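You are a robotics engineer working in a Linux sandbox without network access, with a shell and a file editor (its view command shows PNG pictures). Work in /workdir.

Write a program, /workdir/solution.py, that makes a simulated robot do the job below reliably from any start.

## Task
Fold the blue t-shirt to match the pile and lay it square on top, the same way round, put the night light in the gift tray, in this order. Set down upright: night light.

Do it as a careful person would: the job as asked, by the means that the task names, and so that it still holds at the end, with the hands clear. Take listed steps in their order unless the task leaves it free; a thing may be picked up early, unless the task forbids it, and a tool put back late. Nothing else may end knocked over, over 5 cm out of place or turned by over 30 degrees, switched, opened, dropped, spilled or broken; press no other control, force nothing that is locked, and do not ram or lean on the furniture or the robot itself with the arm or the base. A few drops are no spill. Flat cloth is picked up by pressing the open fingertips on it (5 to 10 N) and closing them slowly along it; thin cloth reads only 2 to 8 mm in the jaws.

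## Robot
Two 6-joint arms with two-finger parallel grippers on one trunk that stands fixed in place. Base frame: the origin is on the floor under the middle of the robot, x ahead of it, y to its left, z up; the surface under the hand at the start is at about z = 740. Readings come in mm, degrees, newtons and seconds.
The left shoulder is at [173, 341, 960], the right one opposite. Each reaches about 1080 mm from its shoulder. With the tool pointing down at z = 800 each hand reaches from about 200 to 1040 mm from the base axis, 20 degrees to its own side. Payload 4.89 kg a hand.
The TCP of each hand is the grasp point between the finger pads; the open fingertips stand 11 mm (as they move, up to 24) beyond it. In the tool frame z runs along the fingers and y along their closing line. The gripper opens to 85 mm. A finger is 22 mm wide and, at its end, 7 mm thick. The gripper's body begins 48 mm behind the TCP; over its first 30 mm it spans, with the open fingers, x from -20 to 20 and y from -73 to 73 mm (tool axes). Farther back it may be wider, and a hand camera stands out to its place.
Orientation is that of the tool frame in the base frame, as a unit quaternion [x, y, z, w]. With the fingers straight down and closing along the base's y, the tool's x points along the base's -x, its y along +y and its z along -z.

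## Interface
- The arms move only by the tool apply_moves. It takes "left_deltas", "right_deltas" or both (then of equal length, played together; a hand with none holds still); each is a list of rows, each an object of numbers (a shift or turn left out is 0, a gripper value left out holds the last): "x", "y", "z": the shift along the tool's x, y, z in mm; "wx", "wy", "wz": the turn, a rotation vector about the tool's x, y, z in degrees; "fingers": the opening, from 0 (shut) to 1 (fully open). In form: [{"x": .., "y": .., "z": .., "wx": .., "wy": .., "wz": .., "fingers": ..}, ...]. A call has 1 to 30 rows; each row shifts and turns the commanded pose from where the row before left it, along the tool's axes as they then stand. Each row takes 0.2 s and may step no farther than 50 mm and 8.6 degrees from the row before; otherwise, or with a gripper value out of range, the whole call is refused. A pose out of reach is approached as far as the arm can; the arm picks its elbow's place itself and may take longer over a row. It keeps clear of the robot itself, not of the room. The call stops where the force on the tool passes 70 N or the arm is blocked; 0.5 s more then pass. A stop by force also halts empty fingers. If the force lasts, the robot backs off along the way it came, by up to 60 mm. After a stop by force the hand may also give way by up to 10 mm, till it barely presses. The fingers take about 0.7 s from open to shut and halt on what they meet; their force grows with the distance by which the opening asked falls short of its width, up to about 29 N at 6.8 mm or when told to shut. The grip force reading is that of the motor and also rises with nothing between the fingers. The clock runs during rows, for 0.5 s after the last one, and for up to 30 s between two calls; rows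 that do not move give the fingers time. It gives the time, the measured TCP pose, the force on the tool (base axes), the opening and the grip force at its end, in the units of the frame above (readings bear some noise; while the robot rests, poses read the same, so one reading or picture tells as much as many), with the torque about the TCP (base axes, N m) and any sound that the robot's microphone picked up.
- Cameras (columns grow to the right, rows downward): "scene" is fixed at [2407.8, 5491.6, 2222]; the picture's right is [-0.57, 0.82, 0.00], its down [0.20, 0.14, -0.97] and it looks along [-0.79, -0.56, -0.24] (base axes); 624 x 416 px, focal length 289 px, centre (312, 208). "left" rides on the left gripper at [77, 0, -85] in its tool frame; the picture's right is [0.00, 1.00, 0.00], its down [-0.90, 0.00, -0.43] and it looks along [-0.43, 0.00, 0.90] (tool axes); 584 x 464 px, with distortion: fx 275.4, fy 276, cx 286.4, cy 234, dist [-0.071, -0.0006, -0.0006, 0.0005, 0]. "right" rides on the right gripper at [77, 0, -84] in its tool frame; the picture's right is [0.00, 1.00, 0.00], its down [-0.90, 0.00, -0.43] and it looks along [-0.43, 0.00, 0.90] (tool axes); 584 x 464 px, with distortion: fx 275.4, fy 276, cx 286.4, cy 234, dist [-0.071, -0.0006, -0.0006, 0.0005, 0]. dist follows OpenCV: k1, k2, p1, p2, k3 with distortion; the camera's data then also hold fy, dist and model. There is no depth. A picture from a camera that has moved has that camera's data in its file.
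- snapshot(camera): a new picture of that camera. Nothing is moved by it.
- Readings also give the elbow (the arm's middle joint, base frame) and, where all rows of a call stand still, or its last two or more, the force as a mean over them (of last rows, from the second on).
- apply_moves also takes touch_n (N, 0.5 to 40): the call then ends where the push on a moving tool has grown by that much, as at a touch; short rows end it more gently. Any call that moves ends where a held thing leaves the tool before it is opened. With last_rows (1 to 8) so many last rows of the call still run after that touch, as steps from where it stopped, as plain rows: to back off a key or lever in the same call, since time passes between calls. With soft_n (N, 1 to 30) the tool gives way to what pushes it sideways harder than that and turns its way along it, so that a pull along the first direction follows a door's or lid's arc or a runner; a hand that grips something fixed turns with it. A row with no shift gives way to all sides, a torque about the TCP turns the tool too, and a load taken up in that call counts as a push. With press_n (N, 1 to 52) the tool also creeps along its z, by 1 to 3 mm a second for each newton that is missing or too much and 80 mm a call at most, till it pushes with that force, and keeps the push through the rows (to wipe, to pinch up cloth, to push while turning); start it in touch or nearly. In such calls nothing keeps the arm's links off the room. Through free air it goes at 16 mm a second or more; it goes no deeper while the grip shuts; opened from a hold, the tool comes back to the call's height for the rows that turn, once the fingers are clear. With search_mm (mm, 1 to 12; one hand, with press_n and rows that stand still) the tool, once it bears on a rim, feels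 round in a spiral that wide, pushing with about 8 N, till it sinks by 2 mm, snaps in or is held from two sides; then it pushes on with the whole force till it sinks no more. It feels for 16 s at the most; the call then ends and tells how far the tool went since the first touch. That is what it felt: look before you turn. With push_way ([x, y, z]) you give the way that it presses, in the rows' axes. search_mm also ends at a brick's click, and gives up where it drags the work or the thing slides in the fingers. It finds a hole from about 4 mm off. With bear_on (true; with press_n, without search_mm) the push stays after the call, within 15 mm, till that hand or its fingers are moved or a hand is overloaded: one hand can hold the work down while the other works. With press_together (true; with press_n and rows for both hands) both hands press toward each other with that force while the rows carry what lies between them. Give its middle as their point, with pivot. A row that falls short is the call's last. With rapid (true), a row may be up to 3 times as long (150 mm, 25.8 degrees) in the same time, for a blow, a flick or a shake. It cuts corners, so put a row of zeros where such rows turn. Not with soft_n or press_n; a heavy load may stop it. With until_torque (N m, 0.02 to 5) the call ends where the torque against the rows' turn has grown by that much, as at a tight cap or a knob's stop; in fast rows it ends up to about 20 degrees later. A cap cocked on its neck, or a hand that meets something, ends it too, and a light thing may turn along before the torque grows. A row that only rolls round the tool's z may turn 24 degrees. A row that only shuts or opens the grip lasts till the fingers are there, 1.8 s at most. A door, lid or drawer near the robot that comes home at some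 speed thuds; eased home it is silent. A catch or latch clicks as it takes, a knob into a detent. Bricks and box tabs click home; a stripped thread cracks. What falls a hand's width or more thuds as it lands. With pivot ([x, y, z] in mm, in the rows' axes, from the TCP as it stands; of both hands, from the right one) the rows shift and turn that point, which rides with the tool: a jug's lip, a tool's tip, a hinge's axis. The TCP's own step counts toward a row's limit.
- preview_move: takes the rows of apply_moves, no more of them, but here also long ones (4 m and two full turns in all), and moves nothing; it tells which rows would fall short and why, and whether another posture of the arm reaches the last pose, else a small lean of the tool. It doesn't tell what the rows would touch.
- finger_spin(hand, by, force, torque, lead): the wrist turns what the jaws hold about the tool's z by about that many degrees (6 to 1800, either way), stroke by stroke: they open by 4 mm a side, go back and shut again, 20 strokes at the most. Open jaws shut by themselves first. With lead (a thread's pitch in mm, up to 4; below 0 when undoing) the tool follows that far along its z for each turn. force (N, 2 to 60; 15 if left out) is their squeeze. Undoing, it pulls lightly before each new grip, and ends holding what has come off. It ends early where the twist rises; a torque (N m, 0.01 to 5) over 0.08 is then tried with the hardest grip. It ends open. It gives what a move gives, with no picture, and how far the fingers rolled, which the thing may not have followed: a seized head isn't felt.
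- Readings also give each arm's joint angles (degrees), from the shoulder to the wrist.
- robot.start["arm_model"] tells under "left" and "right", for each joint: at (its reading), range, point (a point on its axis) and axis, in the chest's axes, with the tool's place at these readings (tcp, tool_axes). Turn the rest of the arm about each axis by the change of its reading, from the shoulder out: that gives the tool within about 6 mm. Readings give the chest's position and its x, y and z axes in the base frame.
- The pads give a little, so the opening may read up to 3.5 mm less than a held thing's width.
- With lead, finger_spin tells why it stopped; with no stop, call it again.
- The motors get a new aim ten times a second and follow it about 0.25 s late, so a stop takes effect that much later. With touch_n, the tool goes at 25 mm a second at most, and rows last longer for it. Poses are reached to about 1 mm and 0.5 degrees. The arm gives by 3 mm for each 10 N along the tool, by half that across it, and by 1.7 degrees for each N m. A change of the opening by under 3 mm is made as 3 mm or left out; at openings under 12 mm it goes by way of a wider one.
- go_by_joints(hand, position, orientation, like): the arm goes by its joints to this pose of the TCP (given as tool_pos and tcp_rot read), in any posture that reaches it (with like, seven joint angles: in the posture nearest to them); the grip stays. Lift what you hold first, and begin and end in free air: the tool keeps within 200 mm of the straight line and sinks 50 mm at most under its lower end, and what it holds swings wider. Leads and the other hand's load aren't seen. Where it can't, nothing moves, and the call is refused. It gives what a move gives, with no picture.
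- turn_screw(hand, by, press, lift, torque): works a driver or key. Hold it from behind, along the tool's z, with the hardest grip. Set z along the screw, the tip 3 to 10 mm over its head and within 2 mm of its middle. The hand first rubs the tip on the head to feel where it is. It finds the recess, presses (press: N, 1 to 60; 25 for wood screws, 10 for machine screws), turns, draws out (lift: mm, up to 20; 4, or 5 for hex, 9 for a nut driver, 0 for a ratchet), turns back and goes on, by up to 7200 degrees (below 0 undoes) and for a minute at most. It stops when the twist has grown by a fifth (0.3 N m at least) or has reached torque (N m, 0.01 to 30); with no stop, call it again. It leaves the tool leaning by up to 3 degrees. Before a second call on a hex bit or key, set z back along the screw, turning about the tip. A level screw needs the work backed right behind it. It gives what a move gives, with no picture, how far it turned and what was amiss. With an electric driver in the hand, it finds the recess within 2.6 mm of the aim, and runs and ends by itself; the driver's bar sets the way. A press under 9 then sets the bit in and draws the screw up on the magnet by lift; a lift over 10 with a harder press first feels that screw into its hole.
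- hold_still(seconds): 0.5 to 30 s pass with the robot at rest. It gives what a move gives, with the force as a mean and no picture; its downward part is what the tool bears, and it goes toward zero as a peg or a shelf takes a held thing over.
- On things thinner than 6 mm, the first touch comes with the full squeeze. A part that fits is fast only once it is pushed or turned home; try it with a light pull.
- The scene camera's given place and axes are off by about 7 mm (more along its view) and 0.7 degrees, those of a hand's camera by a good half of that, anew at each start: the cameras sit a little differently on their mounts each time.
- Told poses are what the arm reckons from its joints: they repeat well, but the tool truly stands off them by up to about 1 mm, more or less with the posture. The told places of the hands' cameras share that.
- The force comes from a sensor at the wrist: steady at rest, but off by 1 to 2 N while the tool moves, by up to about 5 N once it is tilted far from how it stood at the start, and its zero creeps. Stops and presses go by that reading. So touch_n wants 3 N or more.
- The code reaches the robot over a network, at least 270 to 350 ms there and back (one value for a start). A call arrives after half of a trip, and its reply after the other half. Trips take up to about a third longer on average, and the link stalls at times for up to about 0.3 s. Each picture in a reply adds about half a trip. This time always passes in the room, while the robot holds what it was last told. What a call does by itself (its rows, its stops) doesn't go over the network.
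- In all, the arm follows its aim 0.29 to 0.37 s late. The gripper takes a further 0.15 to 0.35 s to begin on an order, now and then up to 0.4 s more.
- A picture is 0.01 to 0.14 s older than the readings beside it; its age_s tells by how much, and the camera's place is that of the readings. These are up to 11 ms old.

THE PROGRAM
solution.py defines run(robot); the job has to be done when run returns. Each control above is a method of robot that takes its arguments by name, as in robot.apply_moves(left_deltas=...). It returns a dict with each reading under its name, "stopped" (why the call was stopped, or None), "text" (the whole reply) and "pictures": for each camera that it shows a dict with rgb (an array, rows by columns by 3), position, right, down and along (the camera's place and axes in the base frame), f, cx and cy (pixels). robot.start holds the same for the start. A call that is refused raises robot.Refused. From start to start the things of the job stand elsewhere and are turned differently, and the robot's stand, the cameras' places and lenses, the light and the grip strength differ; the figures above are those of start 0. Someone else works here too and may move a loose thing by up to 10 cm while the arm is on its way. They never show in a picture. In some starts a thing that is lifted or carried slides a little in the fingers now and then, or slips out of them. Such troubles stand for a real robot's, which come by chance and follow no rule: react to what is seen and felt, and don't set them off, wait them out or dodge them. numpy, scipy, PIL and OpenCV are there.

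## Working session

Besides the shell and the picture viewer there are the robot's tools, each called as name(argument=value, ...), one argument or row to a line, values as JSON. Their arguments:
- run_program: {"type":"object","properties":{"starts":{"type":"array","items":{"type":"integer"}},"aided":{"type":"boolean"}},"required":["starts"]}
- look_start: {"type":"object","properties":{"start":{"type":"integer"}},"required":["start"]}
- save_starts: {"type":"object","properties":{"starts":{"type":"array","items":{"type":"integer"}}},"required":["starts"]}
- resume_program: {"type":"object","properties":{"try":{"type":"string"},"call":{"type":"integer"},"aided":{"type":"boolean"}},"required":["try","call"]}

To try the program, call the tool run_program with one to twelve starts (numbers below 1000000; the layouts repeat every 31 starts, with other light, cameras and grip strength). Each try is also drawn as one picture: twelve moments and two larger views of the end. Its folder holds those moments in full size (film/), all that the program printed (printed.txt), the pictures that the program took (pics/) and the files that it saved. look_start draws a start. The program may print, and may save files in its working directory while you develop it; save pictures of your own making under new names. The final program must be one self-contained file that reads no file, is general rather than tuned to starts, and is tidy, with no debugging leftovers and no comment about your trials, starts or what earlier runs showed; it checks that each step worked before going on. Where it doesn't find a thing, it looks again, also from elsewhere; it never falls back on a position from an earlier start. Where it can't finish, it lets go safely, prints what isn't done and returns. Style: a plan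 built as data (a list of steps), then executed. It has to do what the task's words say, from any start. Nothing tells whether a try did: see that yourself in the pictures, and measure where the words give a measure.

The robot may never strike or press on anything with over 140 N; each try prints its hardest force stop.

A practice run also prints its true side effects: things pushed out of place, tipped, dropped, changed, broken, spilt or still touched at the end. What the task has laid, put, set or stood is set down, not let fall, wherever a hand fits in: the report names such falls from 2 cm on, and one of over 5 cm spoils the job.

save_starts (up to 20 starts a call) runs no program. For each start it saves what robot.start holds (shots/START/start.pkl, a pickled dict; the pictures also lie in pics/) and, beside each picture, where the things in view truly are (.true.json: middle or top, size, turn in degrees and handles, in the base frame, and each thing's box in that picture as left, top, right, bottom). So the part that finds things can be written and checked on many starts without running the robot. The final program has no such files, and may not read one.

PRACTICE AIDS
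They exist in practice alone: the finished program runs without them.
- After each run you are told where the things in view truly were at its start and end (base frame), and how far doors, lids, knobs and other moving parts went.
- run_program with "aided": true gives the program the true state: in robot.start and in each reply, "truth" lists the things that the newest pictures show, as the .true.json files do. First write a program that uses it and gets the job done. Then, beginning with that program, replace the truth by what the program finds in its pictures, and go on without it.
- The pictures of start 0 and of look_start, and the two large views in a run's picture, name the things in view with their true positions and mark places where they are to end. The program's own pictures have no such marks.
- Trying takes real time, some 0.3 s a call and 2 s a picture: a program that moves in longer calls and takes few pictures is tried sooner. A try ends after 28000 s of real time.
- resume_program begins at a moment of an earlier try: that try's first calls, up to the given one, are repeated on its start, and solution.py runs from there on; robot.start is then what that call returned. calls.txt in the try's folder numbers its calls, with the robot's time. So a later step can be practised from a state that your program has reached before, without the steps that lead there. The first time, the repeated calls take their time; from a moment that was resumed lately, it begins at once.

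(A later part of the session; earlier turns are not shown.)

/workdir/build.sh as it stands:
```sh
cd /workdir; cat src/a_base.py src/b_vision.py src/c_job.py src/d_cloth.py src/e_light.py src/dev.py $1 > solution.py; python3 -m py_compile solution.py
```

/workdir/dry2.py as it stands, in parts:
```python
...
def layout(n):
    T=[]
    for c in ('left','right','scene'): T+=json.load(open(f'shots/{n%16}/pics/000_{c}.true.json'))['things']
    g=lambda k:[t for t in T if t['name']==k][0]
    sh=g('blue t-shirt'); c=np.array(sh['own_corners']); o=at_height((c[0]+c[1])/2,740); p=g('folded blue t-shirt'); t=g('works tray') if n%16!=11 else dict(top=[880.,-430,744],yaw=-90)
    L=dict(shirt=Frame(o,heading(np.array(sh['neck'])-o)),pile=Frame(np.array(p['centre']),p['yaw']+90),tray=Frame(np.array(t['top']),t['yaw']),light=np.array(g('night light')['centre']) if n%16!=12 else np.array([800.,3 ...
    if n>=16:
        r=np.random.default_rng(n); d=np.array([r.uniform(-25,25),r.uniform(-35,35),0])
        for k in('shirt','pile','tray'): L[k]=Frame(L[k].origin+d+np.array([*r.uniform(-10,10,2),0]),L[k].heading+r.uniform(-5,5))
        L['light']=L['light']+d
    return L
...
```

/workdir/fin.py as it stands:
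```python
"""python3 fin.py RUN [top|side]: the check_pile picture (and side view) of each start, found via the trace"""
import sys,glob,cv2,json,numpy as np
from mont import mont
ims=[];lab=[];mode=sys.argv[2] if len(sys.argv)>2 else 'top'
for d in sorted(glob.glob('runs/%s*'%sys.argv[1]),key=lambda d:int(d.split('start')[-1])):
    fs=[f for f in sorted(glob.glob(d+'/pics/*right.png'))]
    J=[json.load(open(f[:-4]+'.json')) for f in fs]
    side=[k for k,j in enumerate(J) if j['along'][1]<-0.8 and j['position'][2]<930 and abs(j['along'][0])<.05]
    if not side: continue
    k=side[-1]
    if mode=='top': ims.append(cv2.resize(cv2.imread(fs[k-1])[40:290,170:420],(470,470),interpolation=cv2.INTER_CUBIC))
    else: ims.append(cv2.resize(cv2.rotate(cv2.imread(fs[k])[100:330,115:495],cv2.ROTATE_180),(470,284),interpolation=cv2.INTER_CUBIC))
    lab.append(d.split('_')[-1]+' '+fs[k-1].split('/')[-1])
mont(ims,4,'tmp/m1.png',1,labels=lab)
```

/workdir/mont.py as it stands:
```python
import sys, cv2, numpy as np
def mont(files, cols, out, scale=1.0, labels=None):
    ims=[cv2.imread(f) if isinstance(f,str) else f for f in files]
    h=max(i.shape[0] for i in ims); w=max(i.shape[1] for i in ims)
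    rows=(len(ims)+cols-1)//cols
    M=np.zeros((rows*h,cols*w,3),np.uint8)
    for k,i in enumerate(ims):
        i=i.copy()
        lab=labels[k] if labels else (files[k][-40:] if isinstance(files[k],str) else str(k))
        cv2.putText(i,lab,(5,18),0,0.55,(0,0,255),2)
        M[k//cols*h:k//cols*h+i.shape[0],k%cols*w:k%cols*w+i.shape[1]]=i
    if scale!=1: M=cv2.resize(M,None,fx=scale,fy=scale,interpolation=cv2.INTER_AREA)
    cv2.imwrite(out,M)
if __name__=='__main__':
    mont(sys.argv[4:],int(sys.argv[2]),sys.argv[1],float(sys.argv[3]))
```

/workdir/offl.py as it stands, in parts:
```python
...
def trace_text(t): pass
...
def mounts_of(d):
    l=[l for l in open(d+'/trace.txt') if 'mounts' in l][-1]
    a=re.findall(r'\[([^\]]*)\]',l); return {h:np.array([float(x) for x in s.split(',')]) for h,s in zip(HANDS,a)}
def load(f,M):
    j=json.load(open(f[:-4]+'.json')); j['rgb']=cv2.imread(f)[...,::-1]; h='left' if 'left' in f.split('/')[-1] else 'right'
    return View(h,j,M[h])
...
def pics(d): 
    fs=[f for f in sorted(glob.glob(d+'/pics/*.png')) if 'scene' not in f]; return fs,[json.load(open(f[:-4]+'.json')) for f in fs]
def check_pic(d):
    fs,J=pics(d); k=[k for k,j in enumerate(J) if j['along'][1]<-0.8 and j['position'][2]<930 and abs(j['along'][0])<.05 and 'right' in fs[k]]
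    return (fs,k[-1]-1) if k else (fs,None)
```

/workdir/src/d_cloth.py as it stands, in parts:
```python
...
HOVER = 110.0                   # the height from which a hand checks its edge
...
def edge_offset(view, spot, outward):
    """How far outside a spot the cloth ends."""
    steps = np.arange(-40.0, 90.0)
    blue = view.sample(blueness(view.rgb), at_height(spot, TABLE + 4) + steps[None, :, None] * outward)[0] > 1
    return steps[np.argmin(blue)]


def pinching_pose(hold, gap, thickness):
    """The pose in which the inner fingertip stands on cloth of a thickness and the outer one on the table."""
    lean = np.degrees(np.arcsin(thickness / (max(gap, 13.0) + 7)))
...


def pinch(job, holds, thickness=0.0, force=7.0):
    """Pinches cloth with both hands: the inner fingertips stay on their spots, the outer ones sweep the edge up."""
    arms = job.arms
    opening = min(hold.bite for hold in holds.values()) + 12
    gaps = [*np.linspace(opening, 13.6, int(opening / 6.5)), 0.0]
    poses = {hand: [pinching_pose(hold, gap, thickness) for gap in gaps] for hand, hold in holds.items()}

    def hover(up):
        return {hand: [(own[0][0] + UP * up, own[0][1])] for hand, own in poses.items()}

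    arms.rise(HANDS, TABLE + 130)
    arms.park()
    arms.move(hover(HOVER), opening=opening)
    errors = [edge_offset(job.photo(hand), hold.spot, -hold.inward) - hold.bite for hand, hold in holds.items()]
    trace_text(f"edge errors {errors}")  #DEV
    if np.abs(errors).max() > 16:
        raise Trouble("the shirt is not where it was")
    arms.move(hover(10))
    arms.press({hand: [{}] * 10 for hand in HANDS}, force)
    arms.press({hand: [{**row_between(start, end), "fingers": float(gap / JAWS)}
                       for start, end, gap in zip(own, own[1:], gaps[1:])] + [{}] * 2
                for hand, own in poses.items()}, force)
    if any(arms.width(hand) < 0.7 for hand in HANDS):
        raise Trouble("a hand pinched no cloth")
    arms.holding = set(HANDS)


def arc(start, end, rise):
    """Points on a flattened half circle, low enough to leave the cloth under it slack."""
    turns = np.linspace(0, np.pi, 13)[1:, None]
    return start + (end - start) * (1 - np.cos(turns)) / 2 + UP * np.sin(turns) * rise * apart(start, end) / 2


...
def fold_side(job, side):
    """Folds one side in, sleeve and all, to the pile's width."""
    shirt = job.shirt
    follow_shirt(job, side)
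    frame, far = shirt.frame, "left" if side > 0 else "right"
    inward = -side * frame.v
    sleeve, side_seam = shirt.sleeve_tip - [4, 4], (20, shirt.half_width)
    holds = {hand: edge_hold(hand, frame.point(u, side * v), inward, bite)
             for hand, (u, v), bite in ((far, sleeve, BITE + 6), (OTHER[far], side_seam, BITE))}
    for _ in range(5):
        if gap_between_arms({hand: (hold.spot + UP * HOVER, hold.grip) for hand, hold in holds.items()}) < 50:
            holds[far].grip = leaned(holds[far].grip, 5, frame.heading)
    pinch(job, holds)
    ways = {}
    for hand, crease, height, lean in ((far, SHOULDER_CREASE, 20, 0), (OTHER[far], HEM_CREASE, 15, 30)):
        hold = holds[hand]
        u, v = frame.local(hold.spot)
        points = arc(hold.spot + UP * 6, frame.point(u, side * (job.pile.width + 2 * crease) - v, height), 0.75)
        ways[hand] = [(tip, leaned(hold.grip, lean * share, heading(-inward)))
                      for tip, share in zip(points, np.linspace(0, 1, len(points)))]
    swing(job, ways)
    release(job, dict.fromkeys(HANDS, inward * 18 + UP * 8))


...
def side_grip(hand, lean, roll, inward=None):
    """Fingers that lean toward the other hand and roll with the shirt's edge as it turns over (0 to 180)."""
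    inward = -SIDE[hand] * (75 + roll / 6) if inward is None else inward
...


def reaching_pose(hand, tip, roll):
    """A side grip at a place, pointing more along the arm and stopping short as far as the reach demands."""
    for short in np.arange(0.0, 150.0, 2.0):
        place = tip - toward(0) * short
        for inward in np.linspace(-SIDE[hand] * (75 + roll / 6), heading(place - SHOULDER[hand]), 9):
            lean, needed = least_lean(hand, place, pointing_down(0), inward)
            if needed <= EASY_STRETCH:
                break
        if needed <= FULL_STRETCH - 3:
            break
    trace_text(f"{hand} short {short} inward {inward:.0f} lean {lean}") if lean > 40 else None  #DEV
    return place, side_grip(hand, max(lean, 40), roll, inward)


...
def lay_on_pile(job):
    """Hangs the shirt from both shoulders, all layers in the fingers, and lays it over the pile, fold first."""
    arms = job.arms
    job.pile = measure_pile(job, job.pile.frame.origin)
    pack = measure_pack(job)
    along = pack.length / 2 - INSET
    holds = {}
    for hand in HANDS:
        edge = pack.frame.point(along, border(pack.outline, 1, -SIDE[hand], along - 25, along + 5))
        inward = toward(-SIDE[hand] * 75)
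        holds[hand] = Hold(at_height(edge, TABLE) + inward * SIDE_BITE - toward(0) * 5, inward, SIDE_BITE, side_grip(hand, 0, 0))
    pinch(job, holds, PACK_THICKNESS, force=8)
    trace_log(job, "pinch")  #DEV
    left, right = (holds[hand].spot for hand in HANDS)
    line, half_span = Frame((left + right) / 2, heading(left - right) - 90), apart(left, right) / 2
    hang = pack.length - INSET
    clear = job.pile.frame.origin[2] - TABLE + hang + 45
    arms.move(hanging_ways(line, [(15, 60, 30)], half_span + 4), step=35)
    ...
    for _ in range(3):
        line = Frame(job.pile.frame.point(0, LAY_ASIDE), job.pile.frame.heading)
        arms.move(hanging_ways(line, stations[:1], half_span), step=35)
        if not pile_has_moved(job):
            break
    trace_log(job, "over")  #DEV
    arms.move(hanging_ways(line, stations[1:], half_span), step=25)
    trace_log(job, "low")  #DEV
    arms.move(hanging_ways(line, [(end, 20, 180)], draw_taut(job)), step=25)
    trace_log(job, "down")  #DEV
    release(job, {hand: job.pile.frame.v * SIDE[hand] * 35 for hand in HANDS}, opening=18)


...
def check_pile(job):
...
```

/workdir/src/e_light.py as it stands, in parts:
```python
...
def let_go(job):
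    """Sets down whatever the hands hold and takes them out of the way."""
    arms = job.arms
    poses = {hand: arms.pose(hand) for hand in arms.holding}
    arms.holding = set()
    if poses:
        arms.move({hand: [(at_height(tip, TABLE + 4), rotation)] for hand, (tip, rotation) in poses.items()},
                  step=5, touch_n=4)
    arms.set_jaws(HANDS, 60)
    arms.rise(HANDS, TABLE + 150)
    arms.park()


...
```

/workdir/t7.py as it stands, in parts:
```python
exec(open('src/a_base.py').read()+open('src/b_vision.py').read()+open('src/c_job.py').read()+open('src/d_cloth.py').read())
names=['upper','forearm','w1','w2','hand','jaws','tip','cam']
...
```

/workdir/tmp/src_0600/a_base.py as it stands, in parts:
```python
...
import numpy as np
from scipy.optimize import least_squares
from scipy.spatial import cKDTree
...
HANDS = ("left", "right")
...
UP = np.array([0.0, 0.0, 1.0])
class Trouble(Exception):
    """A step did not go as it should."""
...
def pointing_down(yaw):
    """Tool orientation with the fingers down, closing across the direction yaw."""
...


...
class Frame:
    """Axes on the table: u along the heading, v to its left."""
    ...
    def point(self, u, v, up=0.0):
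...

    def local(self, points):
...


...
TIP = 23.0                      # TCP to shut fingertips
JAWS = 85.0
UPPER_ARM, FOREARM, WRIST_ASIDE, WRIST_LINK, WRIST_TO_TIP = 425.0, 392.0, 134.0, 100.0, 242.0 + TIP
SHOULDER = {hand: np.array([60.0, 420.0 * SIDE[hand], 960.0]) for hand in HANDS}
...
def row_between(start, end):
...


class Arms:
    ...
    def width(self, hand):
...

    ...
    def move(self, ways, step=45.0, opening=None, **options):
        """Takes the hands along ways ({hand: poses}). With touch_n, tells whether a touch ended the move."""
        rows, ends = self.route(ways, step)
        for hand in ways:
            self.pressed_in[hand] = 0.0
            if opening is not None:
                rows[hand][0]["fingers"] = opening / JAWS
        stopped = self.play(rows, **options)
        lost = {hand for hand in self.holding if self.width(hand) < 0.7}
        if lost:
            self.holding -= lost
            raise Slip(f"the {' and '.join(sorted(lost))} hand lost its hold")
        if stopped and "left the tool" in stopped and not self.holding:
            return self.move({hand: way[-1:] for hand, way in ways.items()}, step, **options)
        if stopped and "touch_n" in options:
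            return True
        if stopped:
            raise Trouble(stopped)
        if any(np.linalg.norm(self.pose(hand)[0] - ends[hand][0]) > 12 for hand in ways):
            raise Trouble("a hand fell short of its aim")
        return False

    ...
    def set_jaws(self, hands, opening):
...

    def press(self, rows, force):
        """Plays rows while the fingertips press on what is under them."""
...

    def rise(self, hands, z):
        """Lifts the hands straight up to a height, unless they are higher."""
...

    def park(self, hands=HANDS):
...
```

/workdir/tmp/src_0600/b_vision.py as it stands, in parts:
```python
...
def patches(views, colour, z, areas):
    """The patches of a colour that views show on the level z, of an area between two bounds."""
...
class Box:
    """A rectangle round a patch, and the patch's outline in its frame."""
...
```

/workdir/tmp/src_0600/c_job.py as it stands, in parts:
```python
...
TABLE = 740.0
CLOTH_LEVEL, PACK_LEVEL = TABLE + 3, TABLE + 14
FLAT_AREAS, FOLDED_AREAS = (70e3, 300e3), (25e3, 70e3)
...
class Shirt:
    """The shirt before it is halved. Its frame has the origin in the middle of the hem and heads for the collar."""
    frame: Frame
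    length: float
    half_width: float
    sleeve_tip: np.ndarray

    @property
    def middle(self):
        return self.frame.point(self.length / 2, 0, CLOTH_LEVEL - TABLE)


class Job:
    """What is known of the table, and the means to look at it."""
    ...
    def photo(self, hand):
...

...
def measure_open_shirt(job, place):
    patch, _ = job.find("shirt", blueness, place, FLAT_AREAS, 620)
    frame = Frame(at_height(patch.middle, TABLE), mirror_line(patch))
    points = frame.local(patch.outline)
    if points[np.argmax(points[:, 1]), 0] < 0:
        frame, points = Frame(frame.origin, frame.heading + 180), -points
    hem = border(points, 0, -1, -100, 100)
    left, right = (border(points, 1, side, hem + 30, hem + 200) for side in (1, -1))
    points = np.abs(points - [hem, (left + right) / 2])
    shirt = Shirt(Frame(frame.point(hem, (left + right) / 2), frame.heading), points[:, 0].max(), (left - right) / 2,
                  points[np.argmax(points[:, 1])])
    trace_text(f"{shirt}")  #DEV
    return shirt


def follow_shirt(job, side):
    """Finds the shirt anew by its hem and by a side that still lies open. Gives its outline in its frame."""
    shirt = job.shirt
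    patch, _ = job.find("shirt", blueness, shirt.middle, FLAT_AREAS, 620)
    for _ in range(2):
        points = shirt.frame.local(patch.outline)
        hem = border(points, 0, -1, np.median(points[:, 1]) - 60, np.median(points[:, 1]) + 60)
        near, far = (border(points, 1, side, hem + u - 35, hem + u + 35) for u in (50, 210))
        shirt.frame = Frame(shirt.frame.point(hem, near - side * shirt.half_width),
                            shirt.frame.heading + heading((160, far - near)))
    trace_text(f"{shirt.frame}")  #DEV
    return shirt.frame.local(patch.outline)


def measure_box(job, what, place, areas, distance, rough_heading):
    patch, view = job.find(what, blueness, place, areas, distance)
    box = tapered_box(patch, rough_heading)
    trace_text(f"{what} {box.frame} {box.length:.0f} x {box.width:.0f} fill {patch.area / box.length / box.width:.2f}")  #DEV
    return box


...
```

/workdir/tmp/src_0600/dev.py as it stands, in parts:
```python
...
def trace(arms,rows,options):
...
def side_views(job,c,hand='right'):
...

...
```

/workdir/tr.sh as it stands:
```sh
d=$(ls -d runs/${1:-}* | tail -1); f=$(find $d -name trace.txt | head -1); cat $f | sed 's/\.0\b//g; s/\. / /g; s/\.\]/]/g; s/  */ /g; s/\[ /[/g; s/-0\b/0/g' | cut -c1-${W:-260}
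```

View /workdir/tmp/m1.png

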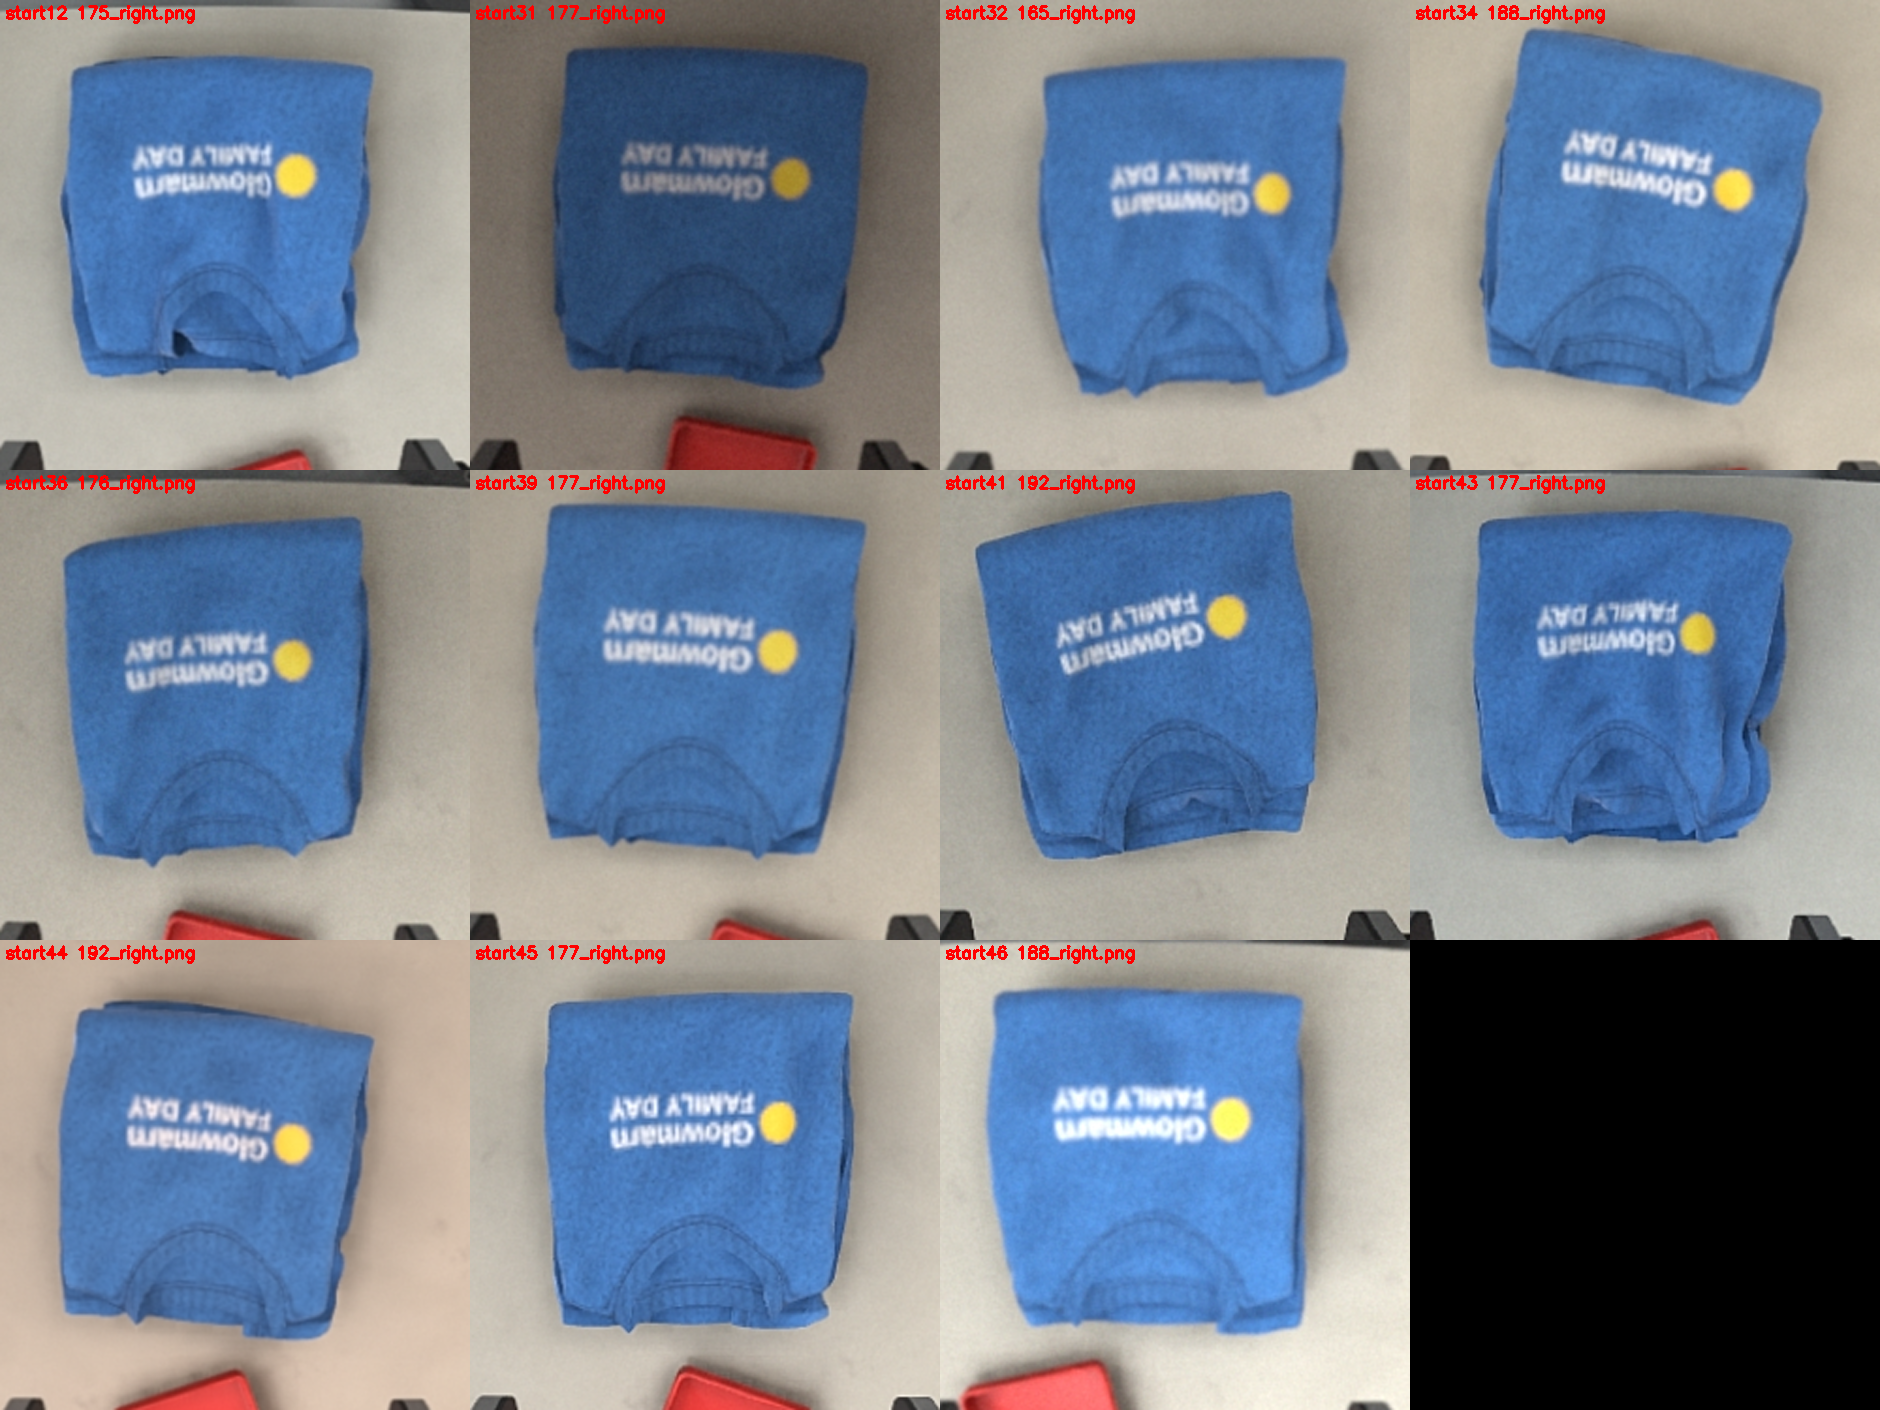

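```bash
cd /workdir; python3 - <<'EOF'
def edit(p):
    global s,path
    path=p; s=open(p).read()
def rep(a,b):
    global s
    assert s.count(a)==1,(s.count(a),a)
    s=s.replace(a,b); open(path,'w').write(s)
def between(a,b,new):
    global s
    i=s.index(a); j=s.index(b,i); s=s[:i]+new+s[j:]; open(path,'w').write(s)
edit('src/d_cloth.py')
rep("steps = np.arange(-40.0, 90.0)","steps = np.arange(-30.0, 90.0)")
between('def pinch(job','def arc(','''def sweep_up(job, holds, thickness, force):
    """One pinch: the inner fingertips stay on their spots, the outer ones sweep the edge up against them."""
    arms = job.arms
    opening = min(hold.bite for hold in holds.values()) + 12
    gaps = [*np.linspace(opening, 13.6, int(opening / 6.5)), 0.0]
    poses = {hand: [pinching_pose(hold, gap, thickness) for gap in gaps] for hand, hold in holds.items()}
    arms.move({hand: [(own[0][0] + UP * HOVER, own[0][1])] for hand, own in poses.items()}, opening=opening)
    errors = {hand: edge_offset(job.photo(hand), hold.spot, -hold.inward) - hold.bite for hand, hold in holds.items()}
    trace_text(f"edge errors {list(errors.values())}")  #DEV
    sizes = np.abs(list(errors.values()))
    if sizes.max() > 45 or (sizes > 12).sum() == 2:
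        raise Trouble("the shirt is not where it was")
    shifts = {hand: -holds[hand].inward * (error if abs(error) > 9 else 0) for hand, error in errors.items()}
    arms.move({hand: [(own[0][0] + shifts[hand] + UP * 10, own[0][1])] for hand, own in poses.items()})
    arms.press({hand: [{}] * 10 for hand in holds}, force)
    arms.press({hand: [{**row_between(start, end), "fingers": float(gap / JAWS)}
                       for start, end, gap in zip(own, own[1:], gaps[1:])] + [{}] * 4
                for hand, own in poses.items()}, force)
    arms.holding |= {hand for hand in holds if arms.width(hand) > EMPTY}


def pinch(job, holds, thickness=0.0, force=7.0):
    """Pinches cloth with both hands. A hand that misses tries again while the other keeps its hold."""
    arms = job.arms
    arms.rise(HANDS, TABLE + 130)
    arms.park()
    for _ in range(3):
        sweep_up(job, holds, thickness, force)
        holds = {hand: hold for hand, hold in holds.items() if hand not in arms.holding}
        if not holds:
            return
        trace_text(f"MISSED {list(holds)}")  #DEV
        arms.rise(holds, TABLE + 40)
    raise Trouble("a hand pinched no cloth")


''')
rep('''    follow_shirt(job, side)
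''','''    follow_shirt(job)
''')
rep('''    shirt = job.shirt
    patch, _ = job.find("shirt", blueness, shirt.middle, FLAT_AREAS, 620)
    points = shirt.frame.local(patch.outline)
''','''    shirt, points = job.shirt, follow_shirt(job)
''')
rep('''    return place, side_grip(hand, max(lean, 40), roll, inward)''','''    lean = max(lean, 40)
    return place + UP * (lean - 40) / 4, side_grip(hand, lean, roll, inward)''')
rep('''"""A side grip at a place, pointing more along the arm and stopping short as far as the reach demands."""''',
'''"""A side grip at a place: flatter, more along the arm and at last short of it, as the reach demands."""''')
rep("[(end, 20, 180)], draw_taut","[(end, 21, 180)], draw_taut")
edit('src/a_base.py')
rep("self.width(hand) < 0.7}","self.width(hand) < EMPTY}")
rep("JAWS = 85.0\n","JAWS, EMPTY = 85.0, 0.7         # the widest opening, and the most that shut jaws read with nothing in them\n")
edit('src/c_job.py')
rep('''    sleeve_tip: np.ndarray

''','''    sleeve_tip: np.ndarray
    open_outline: np.ndarray    # in its frame

''')
rep('''    points = np.abs(points - [hem, (left + right) / 2])
    shirt = Shirt(Frame(frame.point(hem, (left + right) / 2), frame.heading), points[:, 0].max(), (left - right) / 2,
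                  points[np.argmax(points[:, 1])])
    trace_text(f"{shirt}")  #DEV
    return shirt
''','''    frame = Frame(frame.point(hem, (left + right) / 2), frame.heading)
    points = frame.local(patch.outline)
    trace_text(f"{frame} {points[:, 0].max()} {(left - right) / 2} {np.abs(points[np.argmax(np.abs(points[:, 1]))])}")  #DEV
    return Shirt(frame, points[:, 0].max(), (left - right) / 2, np.abs(points[np.argmax(np.abs(points[:, 1]))]), points)
''')
between('def follow_shirt','def measure_box','''def fit_outline(shirt, outline):
    """The frame in which most of an outline lies on that of the open shirt."""
    tree = cKDTree(shirt.open_outline)

    def frame(guess):
        return Frame(shirt.frame.point(*guess[:2]), shirt.frame.heading + guess[2])

    def misfits(guess):
        return tree.query(frame(guess).local(outline[::4]))[0]

    best = min(((u, v, 0) for u in range(-120, 121, 10) for v in range(-120, 121, 10)),
               key=lambda guess: np.minimum(misfits(guess), 20).mean())
    for scale in (8, 2):
        best = minimize(lambda guess: np.minimum(misfits(guess), scale).mean(), best, method="Nelder-Mead",
                        options={"initial_simplex": best + np.diag([4, 4, 1, 0])[:, :3], "xatol": 0.05}).x
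    return frame(best)


def follow_shirt(job):
    """Finds the shirt anew by the edges that still lie open. Gives its outline in its frame."""
    shirt = job.shirt
    patch, _ = job.find("shirt", blueness, shirt.middle, FLAT_AREAS, 620)
    shirt.frame = fit_outline(shirt, patch.outline)
    trace_text(f"{shirt.frame}")  #DEV
    return shirt.frame.local(patch.outline)


''')
edit('src/a_base.py')
rep("import least_squares","import least_squares, minimize")
edit('src/e_light.py')
rep('''    arms.set_jaws(HANDS, 60)
''','''    for hand in HANDS:
        arms.set_jaws([hand], min(arms.width(hand) + 16, JAWS))
''')
EOF
cat > t9.py <<'EOF'
exec(open('offl.py').read())
import ast,time
for d in sorted(glob.glob('runs/028*'))[:12]:
    M=mounts_of(d); fs,J=pics(d)
    ks=[k for k,j in enumerate(J) if j['position'][2]>1330 and j['along'][2]<-.8]
    T=[ast.literal_eval(l.split('TRUTH')[1].strip()) for l in open(d+'/trace.txt') if 'TRUTH' in l]
    class Jb:
        def find(s,*a): return s.p,None
    j=Jb(); out=[]
    for k in ks:
        V=load(fs[k],M); P=patches([V],blueness,CLOTH_LEVEL,FLAT_AREAS)
        if not P or not P[0].whole: continue
        j.p=P[0]
        if not out: j.shirt=measure_open_shirt(j,None); F0=j.shirt.frame
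        t=time.time(); j.shirt.frame=Frame(F0.point(60,-70),F0.heading+3); follow_shirt(j); F=j.shirt.frame
        out.append('%dk:%s %.1f'%(j.p.area/1e3,F0.local(F.origin).round().astype(int),F.heading-F0.heading))
    print(d[-7:],*out,'%.2fs'%(time.time()-t))
    if T: c=np.array(T[0]['own_corners']); print('      truth after 1st fold: left hem, left sleeve, neck',*F0.local(np.r_[c[1:3],[T[0]['neck']]]).round())
EOF
python3 t9.py
```

```text
start12 191k:[0 0] 0.0 191k:[0 0] 0.0 143k:[-3 -4] 0.0 143k:[-3 -4] -0.0 99k:[ -4 -72] -0.9 99k:[ -4 -73] -0.7 0.26s
      truth after 1st fold: left hem, left sleeve, neck [ -3. 176.] [384. 268.] [479.  -7.]
start31 190k:[0 0] 0.0 190k:[0 0] -0.0 144k:[-2 -6] -0.2 144k:[-2 -7] -0.0 99k:[ -4 -81] -0.5 99k:[ -4 -82] 0.0 0.31s
      truth after 1st fold: left hem, left sleeve, neck [  0. 178.] [387. 269.] [481.  -7.]
start32 189k:[0 0] 0.0 189k:[0 0] 0.0 141k:[-2 -6] 0.2 141k:[-3 -4] -0.0 97k:[ -6 -79] -0.0 97k:[ -6 -81] 0.4 0.25s
      truth after 1st fold: left hem, left sleeve, neck [ -1. 176.] [385. 270.] [481.  -5.]
start34 190k:[0 0] 0.0 190k:[0 0] 0.0 143k:[-1 -5] -0.0 143k:[-1 -5] -0.0 96k:[ -2 -80] 0.0 96k:[ -2 -80] -0.0 0.27s
      truth after 1st fold: left hem, left sleeve, neck [ -2. 177.] [385. 269.] [479.  -6.]
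start36 190k:[0 0] -0.0 190k:[0 0] 0.0 142k:[-3 -5] 0.0 142k:[-3 -5] 0.0 97k:[ -3 -80] -0.4 97k:[ -2 -80] -0.0 0.27s
      truth after 1st fold: left hem, left sleeve, neck [ -3. 177.] [384. 271.] [480.  -5.]
start38 191k:[0 0] 0.0 191k:[0 0] 0.0 186k:[-1 -4] -0.2 186k:[-2 -4] 0.0 186k:[-2 -4] -0.0 0.24s
start39 190k:[0 0] 0.0 190k:[0 0] 0.0 144k:[-2 -7] -0.0 144k:[-2 -7] 0.0 98k:[ -2 -82] 0.5 98k:[ -3 -82] 0.4 0.26s
      truth after 1st fold: left hem, left sleeve, neck [ -2. 175.] [385. 268.] [480.  -7.]
start41 192k:[0 0] 0.0 191k:[0 0] -0.0 188k:[ 0 -6] -0.0 147k:[-2 -6] 0.0 147k:[ 0 -6] 0.0 102k:[  0 -82] 1.4 102k:[  0 -82] 1.3 0.25s
      truth after 1st fold: left hem, left sleeve, neck [ -0. 176.] [387. 269.] [483.  -6.]
start43 192k:[0 0] 0.0 192k:[0 0] -0.0 146k:[-2 -4] -0.3 146k:[-2 -6] -0.0 101k:[ -3 -78] -0.9 101k:[ -3 -78] -0.7 0.26s
      truth after 1st fold: left hem, left sleeve, neck [  1. 176.] [389. 266.] [482.  -9.]
start44 189k:[0 0] -0.0 189k:[0 0] -0.0 141k:[-2 -6] -0.0 140k:[-2 -6] 0.0 96k:[ -3 -79] -0.0 96k:[ -3 -79] -0.0 0.26s
      truth after 1st fold: left hem, left sleeve, neck [ -3. 176.] [383. 267.] [479.  -7.]
start45 191k:[0 0] 0.0 191k:[0 0] -0.0 144k:[-2 -6] -0.0 144k:[-2 -6] -0.0 98k:[ -3 -81] 0.5 98k:[ -3 -81] 0.5 0.25s
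      truth after 1st fold: left hem, left sleeve, neck [ -1. 175.] [385. 269.] [482.  -6.]
start46 192k:[0 0] 0.0 192k:[0 0] -0.0 145k:[-3 -3] 0.0 145k:[-3 -3] -0.0 101k:[ -4 -69] -0.7 101k:[ -4 -69] -0.5 0.26s
      truth after 1st fold: left hem, left sleeve, neck [ -2. 177.] [385. 271.] [481.  -4.]
```

```bash
cd /workdir; cat > ed.py <<'EOF'
def edit(p):
    global s,path
    path='/workdir/'+p; s=open(path).read()
def rep(a,b):
    global s
    assert s.count(a)==1,(s.count(a),a)
    s=s.replace(a,b); open(path,'w').write(s)
def between(a,b,new):
    global s
    i=s.index(a); j=s.index(b,i); s=s[:i]+new+s[j:]; open(path,'w').write(s)
EOF
python3 - <<'EOF'
from ed import *
edit('src/d_cloth.py')
rep('''    shirt, points = job.shirt, follow_shirt(job)
''','''    shirt = job.shirt
    points = shirt.frame.local(shirt_outline(job))
''')
rep('''    follow_shirt(job)
''','''    shirt.frame = fit_outline(shirt, shirt_outline(job))
    trace_text(f"{shirt.frame}")  #DEV
''')
edit('src/c_job.py')
between('def follow_shirt','def measure_box','''def shirt_outline(job):
    return job.find("shirt", blueness, job.shirt.middle, FLAT_AREAS, 620)[0].outline


''')
EOF
bash build.sh; python3 dry2.py 12 0; W=150 bash tr.sh 028_start43/ | grep -E "mounts|pile Box" ; W=150 bash tr.sh 028_start43/ | sed -n '/pile again/,/== smooth/p'; grep -n "" runs/028_start43/calls.txt | sed -n 105,135p | tr '\n' ';'
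```

```text
12 Done.
     gap 46 t 318 calls 123 cpu 16 ['sweep_up', 'pinch'] {'left': array([-142.,   86.]), 'right': array([-132.,  117.])}
0 Done.
     gap 58 t 330 calls 126 cpu 17 ['sweep_up', 'pinch'] {'left': array([-161.,  106.]), 'right': array([-116.,  133.])}
 mounts {'left': array([0.3, 0.6, 0.4, 2.7, 0.4, 2.9]), 'right': array([0 , 0.2, 0.4, 2.2, 2.4, -3.4])} agreeing 0.99
 pile Box(([613 , -567.8, 775 ]), heading=0), length=240, width=217.5, outline=None)
 pile Box(([613 , -567.8, 775 ]), heading=0), length=240, width=217.5, outline=None)
 pile again [-1 0] width 220
 over hem [-15 26 27] [-17 -32 21] sleeves [24 28 -86] [6 -27 -97] neck [-58 -7 -11]
 left short 0 inward -93 lean 42
 left short 0 inward -78 lean 53
 left short 12 inward -56 lean 62
 257.2 r 994 lay_on_pile<<module> | L [666 -487 810] F[-1 0 1] w6.8 g8 | R [677 -640 810] F[0 0 1] w7.2 g18 
 259.2 r1018 shift<draw_taut | L [666 -482 810] F[0 -3 1] w6.8 g9 | R [676 -644 810] F[0 1 2] w7.2 g18 {'touch_n': 3} stopped in row 6 (right hand): t
 taut 154 162
 left short 14 inward -56 lean 61
 260.5 r1033 lay_on_pile<<module> | L [665 -484 795] F[0 -1 1] w6.8 g9 | R [680 -643 796] F[0 1 3] w7.2 g19 
 262.1 r1047 set_jaws<release | L [666 -484 795] F[0 2 2] w17.6 g0 | R [681 -644 795] F[0 -1 2] w18.4 g0 
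 263.4 r1058 shift<release | L [666 -449 795] F[-1 0 1] w18 g0 | R [680 -679 795] F[1 0 2] w18 g0 
 265 r1063 shift<release | L [666 -449 894] F[1 1 1] w18 g0 | R [681 -679 895] F[0 -1 1] w18 g0 
 270.7 r1066 park<release | L [478 430 1016] F[0 0 -1] w84.8 g0 | R [479 -430 1020] F[0 -1 0] w85.2 g0 
 == smooth the shirt
105:105 221.5 s apply_moves;106:106 226.9 s apply_moves;107:107 227.3 s snapshot;108:108 227.9 s snapshot;109:109 229.7 s apply_moves;110:110 232.8 s apply_moves;111:111 235.7 s apply_moves;112:112 237.9 s apply_moves;113:113 238.3 s snapshot;114:114 238.8 s snapshot;115:115 242.1 s apply_moves;116:116 244.3 s apply_moves;117:117 244.7 s snapshot;118:118 245.2 s snapshot;119:119 249.9 s apply_moves;120:120 250.3 s snapshot;121:121 251.1 s snapshot;122:122 251.7 s snapshot;123:123 257.2 s apply_moves;124:124 259.2 s apply_moves;125:125 260.5 s apply_moves;126:126 262.1 s apply_moves;127:127 263.4 s apply_moves;128:128 265.0 s apply_moves;129:129 270.7 s apply_moves;130:130 273.4 s apply_moves;131:131 276.7 s apply_moves;132:132 278.2 s apply_moves;133:133 280.1 s apply_moves;134:134 283.1 s apply_moves;135:135 284.6 s apply_moves;
```

```bash
cd /workdir; cat > x7.py <<'EOF'
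def spread(job, hand, u, first, last):
    """Sets the fingertips down on two lines along the pile, and strokes them apart to two others."""
    arms, frame = job.arms, job.pile.frame
    grip = pointing_down(frame.heading)
    lines = np.linspace(first, last, 7)
    gaps, middles = np.abs(lines[:, 0] - lines[:, 1]) - 7, lines.mean(axis=1)
    sunk = 12.5 * (gaps / JAWS) ** 2
    arms.move({hand: [(frame.point(u, middles[0], up - sunk[0]), grip) for up in (70, 28)]}, opening=gaps[0])
    arms.move({hand: [(frame.point(u, middles[0], 8 - sunk[0]), grip)]}, step=2, touch_n=5)
    poses = [(frame.point(u, v, -down), grip) for v, down in zip(middles, sunk)]
    arms.press({hand: [{}]*3}, 5)
    arms.press({hand: [row for start, end, gap in zip(poses, poses[1:], gaps[1:]) for row in ({"fingers": float(gap / JAWS)}, row_between(start, end))]+[{}]*2}, 5)
    arms.rise([hand], frame.origin[2] + 70)

def run(robot):
    job=Job(robot); arms=job.arms
    job.mounts={k:np.array(v) for k,v in zip(HANDS,MOUNTS)}
    job.pile=Box(Frame(np.array(PILE+[775.]),0),240,217); F=job.pile.frame
    job.arms.park()
    check_pile(job)
    spread(job,'right',45,(0,50),(0,90))
    check_pile(job)
    spread(job,'right',60,(-10,-52),(-10,-88))
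    check_pile(job)
    spread(job,'right',80,(25,55),(25,88))
    check_pile(job); side_views(job,job.pile.frame.origin)
MOUNTS=[[0.3, 0.6, 0.4, 2.7, 0.4, 2.9],[0 , 0.2, 0.4, 2.2, 2.4, -3.4]]; PILE=[613 , -567.8]
EOF
bash build.sh x7.py
```

```text
(no output)
```

resume_program(
  try="028_start43",
  call=129,
  aided=true,
)

```text
start 43: the program ran to its end; ended at 343 s after 29 calls; force stops 0; side effects: none; picture: runs/029_start43/film.png
truly, at the start (base frame, mm): blue t-shirt middle [790.0, -120.0, 742.0], its own corners (two of the hem, then the upper outer ends) [[538.0, -312.0, 742.0], [523.0, 52.0, 742.0], [906.0, 159.0, 743.0], [928.0, -389.0, 743.0]], the middle of its top edge [1014.0, -111.0, 742.0], 100% lying open; night light middle [924.0, 173.0, 768.0], turned -78.0 degrees; works tray top [881.0, -533.0, 744.0], turned -71.0 degrees; folded blue t-shirt middle [615.0, -567.0, 771.0], turned -90.0 degrees; folded blue t-shirt middle [613.0, -575.0, 750.0], turned -92.0 degrees; gift tray middle [881.0, -533.0, 751.0], turned -71.0 degrees
truly, at the end (base frame, mm): blue t-shirt middle [601.0, -563.0, 795.0], its own corners (two of the hem, then the upper outer ends) [[728.0, -495.0, 788.0], [721.0, -605.0, 789.0], [579.0, -549.0, 786.0], [578.0, -577.0, 793.0]], the middle of its top edge [707.0, -559.0, 789.0], 27% lying open; night light middle [917.0, 305.0, 768.0], turned -77.0 degrees; works tray top [881.0, -533.0, 744.0], turned -71.0 degrees; folded blue t-shirt middle [615.0, -568.0, 771.0], turned -90.0 degrees; folded blue t-shirt middle [613.0, -576.0, 750.0], turned -93.0 degrees; gift tray middle [881.0, -533.0, 751.0], turned -71.0 degrees
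```

```bash
cd /workdir; W=130 bash tr.sh 029_start43/ | grep -v -E "look<|ring|TRUTH"; cat > seq.py <<'EOF'
"""python3 seq.py RUN: all top views of the pile in a resumed run"""
import sys,glob,cv2,json
from mont import mont
ims=[];lab=[]
for d in sorted(glob.glob('runs/%s*'%sys.argv[1])):
  for f in sorted(glob.glob(d+'/pics/*right.png')):
    j=json.load(open(f[:-4]+'.json')); im=cv2.imread(f)
    if j['along'][1]<-.8: ims.append(cv2.resize(cv2.rotate(im[40:420,115:495],cv2.ROTATE_180),(400,400),interpolation=cv2.INTER_CUBIC))
    elif j['position'][2]>1120: ims.append(cv2.resize(im[40:290,170:420],(400,400),interpolation=cv2.INTER_CUBIC))
    else: continue
    lab.append(f.split('/')[-1])
mont(ims[-5:],5,'tmp/m1.png',1,labels=lab[-5:])
EOF
python3 seq.py 029
```

```text
 on pile [-120 -107.2] [111 116.3] of 120 108
 276.2 r 665 spread<<module> | R [659 -543 801] F[0 0 1] w42.8 g0 
 278.9 r 681 spread<<module> | R [659 -543 790] F[-1 0 3] w43.2 g0 {'touch_n': 5} stopped in row 8 (right hand): the force on the 
 280.5 r 690 spread<<module> | R [659 -543 790] F[-1 0 4] w43.2 g1 {'press_n': 5} 
 285.8 r 721 spread<<module> | R [659 -523 779] F[0 -2 2] w83.5 g0 {'press_n': 5} 
 287.2 r 728 rise<spread | R [658 -523 845] F[0 0 -1] w82.8 g0 
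 288.4 r 729 rise<look | R [659 -522 870] F[-1 0 0] w82.8 g0 
 on pile [-117 -104.2] [111 119.3] of 120 108
 293.9 r 735 spread<<module> | R [673 -599 801] F[-1 0 0] w35.2 g0 
 296.6 r 748 spread<<module> | R [673 -599 790] F[-1 1 3] w35.2 g0 {'touch_n': 5} stopped in row 9 (right hand): the force on the 
 298.2 r 756 spread<<module> | R [673 -599 790] F[-1 1 4] w35.2 g0 {'press_n': 5} 
 313.1 r 839 spread<<module> | R [673 -617 782] F[-1 1 2] w72 g0 {'press_n': 5} 
 314.5 r 844 rise<spread | R [673 -617 846] F[0 0 0] w71.2 g0 
 315.7 r 845 rise<look | R [673 -617 870] F[-1 0 0] w71.2 g0 
 on pile [-115.5 -110.2] [114 116.3] of 120 108
 320.8 r 849 spread<<module> | R [694 -527 803] F[0 0 0] w22.8 g0 
 323.8 r 860 spread<<module> | R [693 -528 790] F[0 0 3] w23.2 g0 {'touch_n': 5} stopped in row 10 (right hand): the force on the 
 325.4 r 866 spread<<module> | R [693 -528 789] F[0 0 4] w23.2 g1 {'press_n': 5} 
 330.4 r 888 spread<<module> | R [692 -511 783] F[0 -1 4] w57.6 g0 {'press_n': 5} 
 331.9 r 895 rise<spread | R [692 -512 845] F[0 -1 0] w55.9 g0 
 333.1 r 896 rise<look | R [692 -512 870] F[-1 0 0] w55.9 g0 
 on pile [-115.5 -108.7] [115.5 117.8] of 120 108
 340.4 r 901 side_views<<module> | R [611 -418 841] F[-1 1 -2] w84.8 g0 
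 342.5 r 903 rise<side_views | R [611 -418 950] F[-2 0 -1] w84.8 g0 
```

View /workdir/tmp/m1.png

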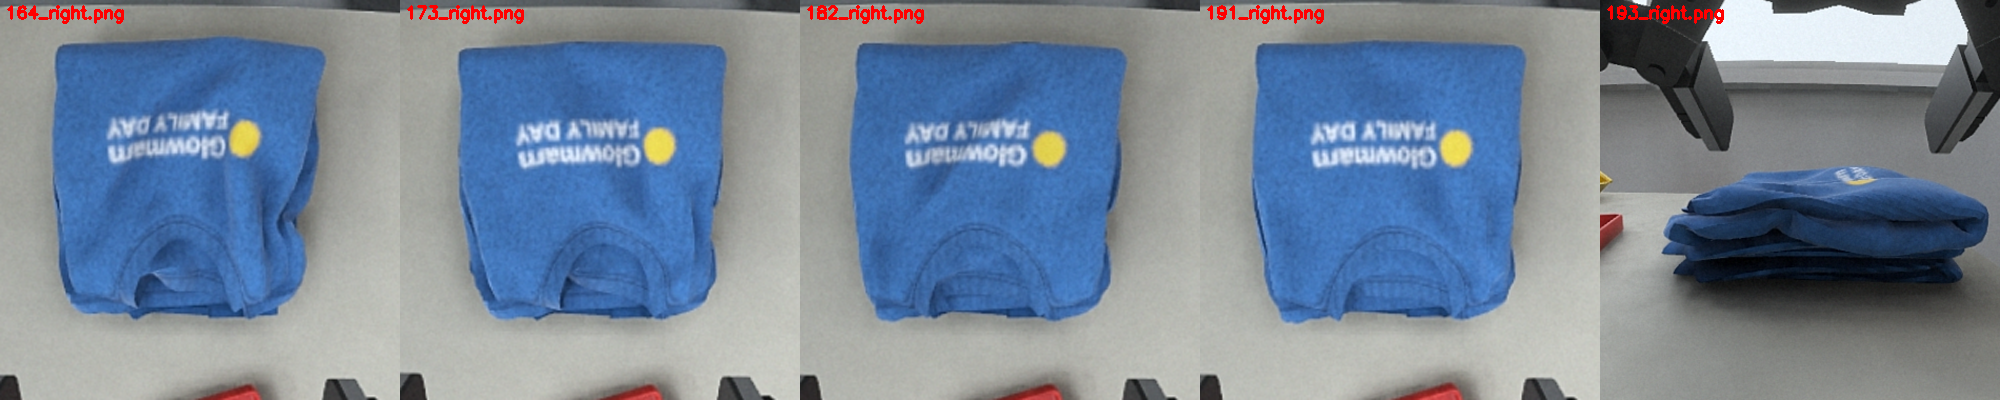

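```bash
cd /workdir; grep TRUTH runs/029_start43/trace.txt | cut -c1-420; python3 fin.py 028 side
```

```text
   TRUTH {'centre': [598, -566, 797], 'corners': [[721, -663, 781], [705, -467, 786], [504, -461, 797], [502, -665, 793]], 'top_z': 825, 'own_corners': [[725, -506, 792], [717, -607, 789], [575, -548, 786], [573, -574, 793]], 'lies_open': 0.26, 'neck': [699, -571, 796]}
   TRUTH {'centre': [599, -559, 796], 'corners': [[727, -648, 782], [709, -457, 783], [501, -461, 793], [505, -664, 799]], 'top_z': 820, 'own_corners': [[725, -496, 790], [717, -593, 790], [575, -548, 786], [576, -574, 794]], 'lies_open': 0.26, 'neck': [698, -557, 791]}
   TRUTH {'centre': [601, -566, 795], 'corners': [[727, -664, 789], [713, -463, 784], [505, -463, 797], [502, -665, 796]], 'top_z': 820, 'own_corners': [[728, -503, 790], [720, -609, 790], [579, -549, 786], [578, -578, 793]], 'lies_open': 0.27, 'neck': [704, -570, 791]}
   TRUTH {'centre': [601, -563, 795], 'corners': [[730, -659, 789], [711, -456, 783], [503, -463, 795], [504, -665, 800]], 'top_z': 819, 'own_corners': [[728, -495, 788], [721, -605, 789], [579, -549, 786], [578, -577, 793]], 'lies_open': 0.27, 'neck': [707, -559, 789]}
```

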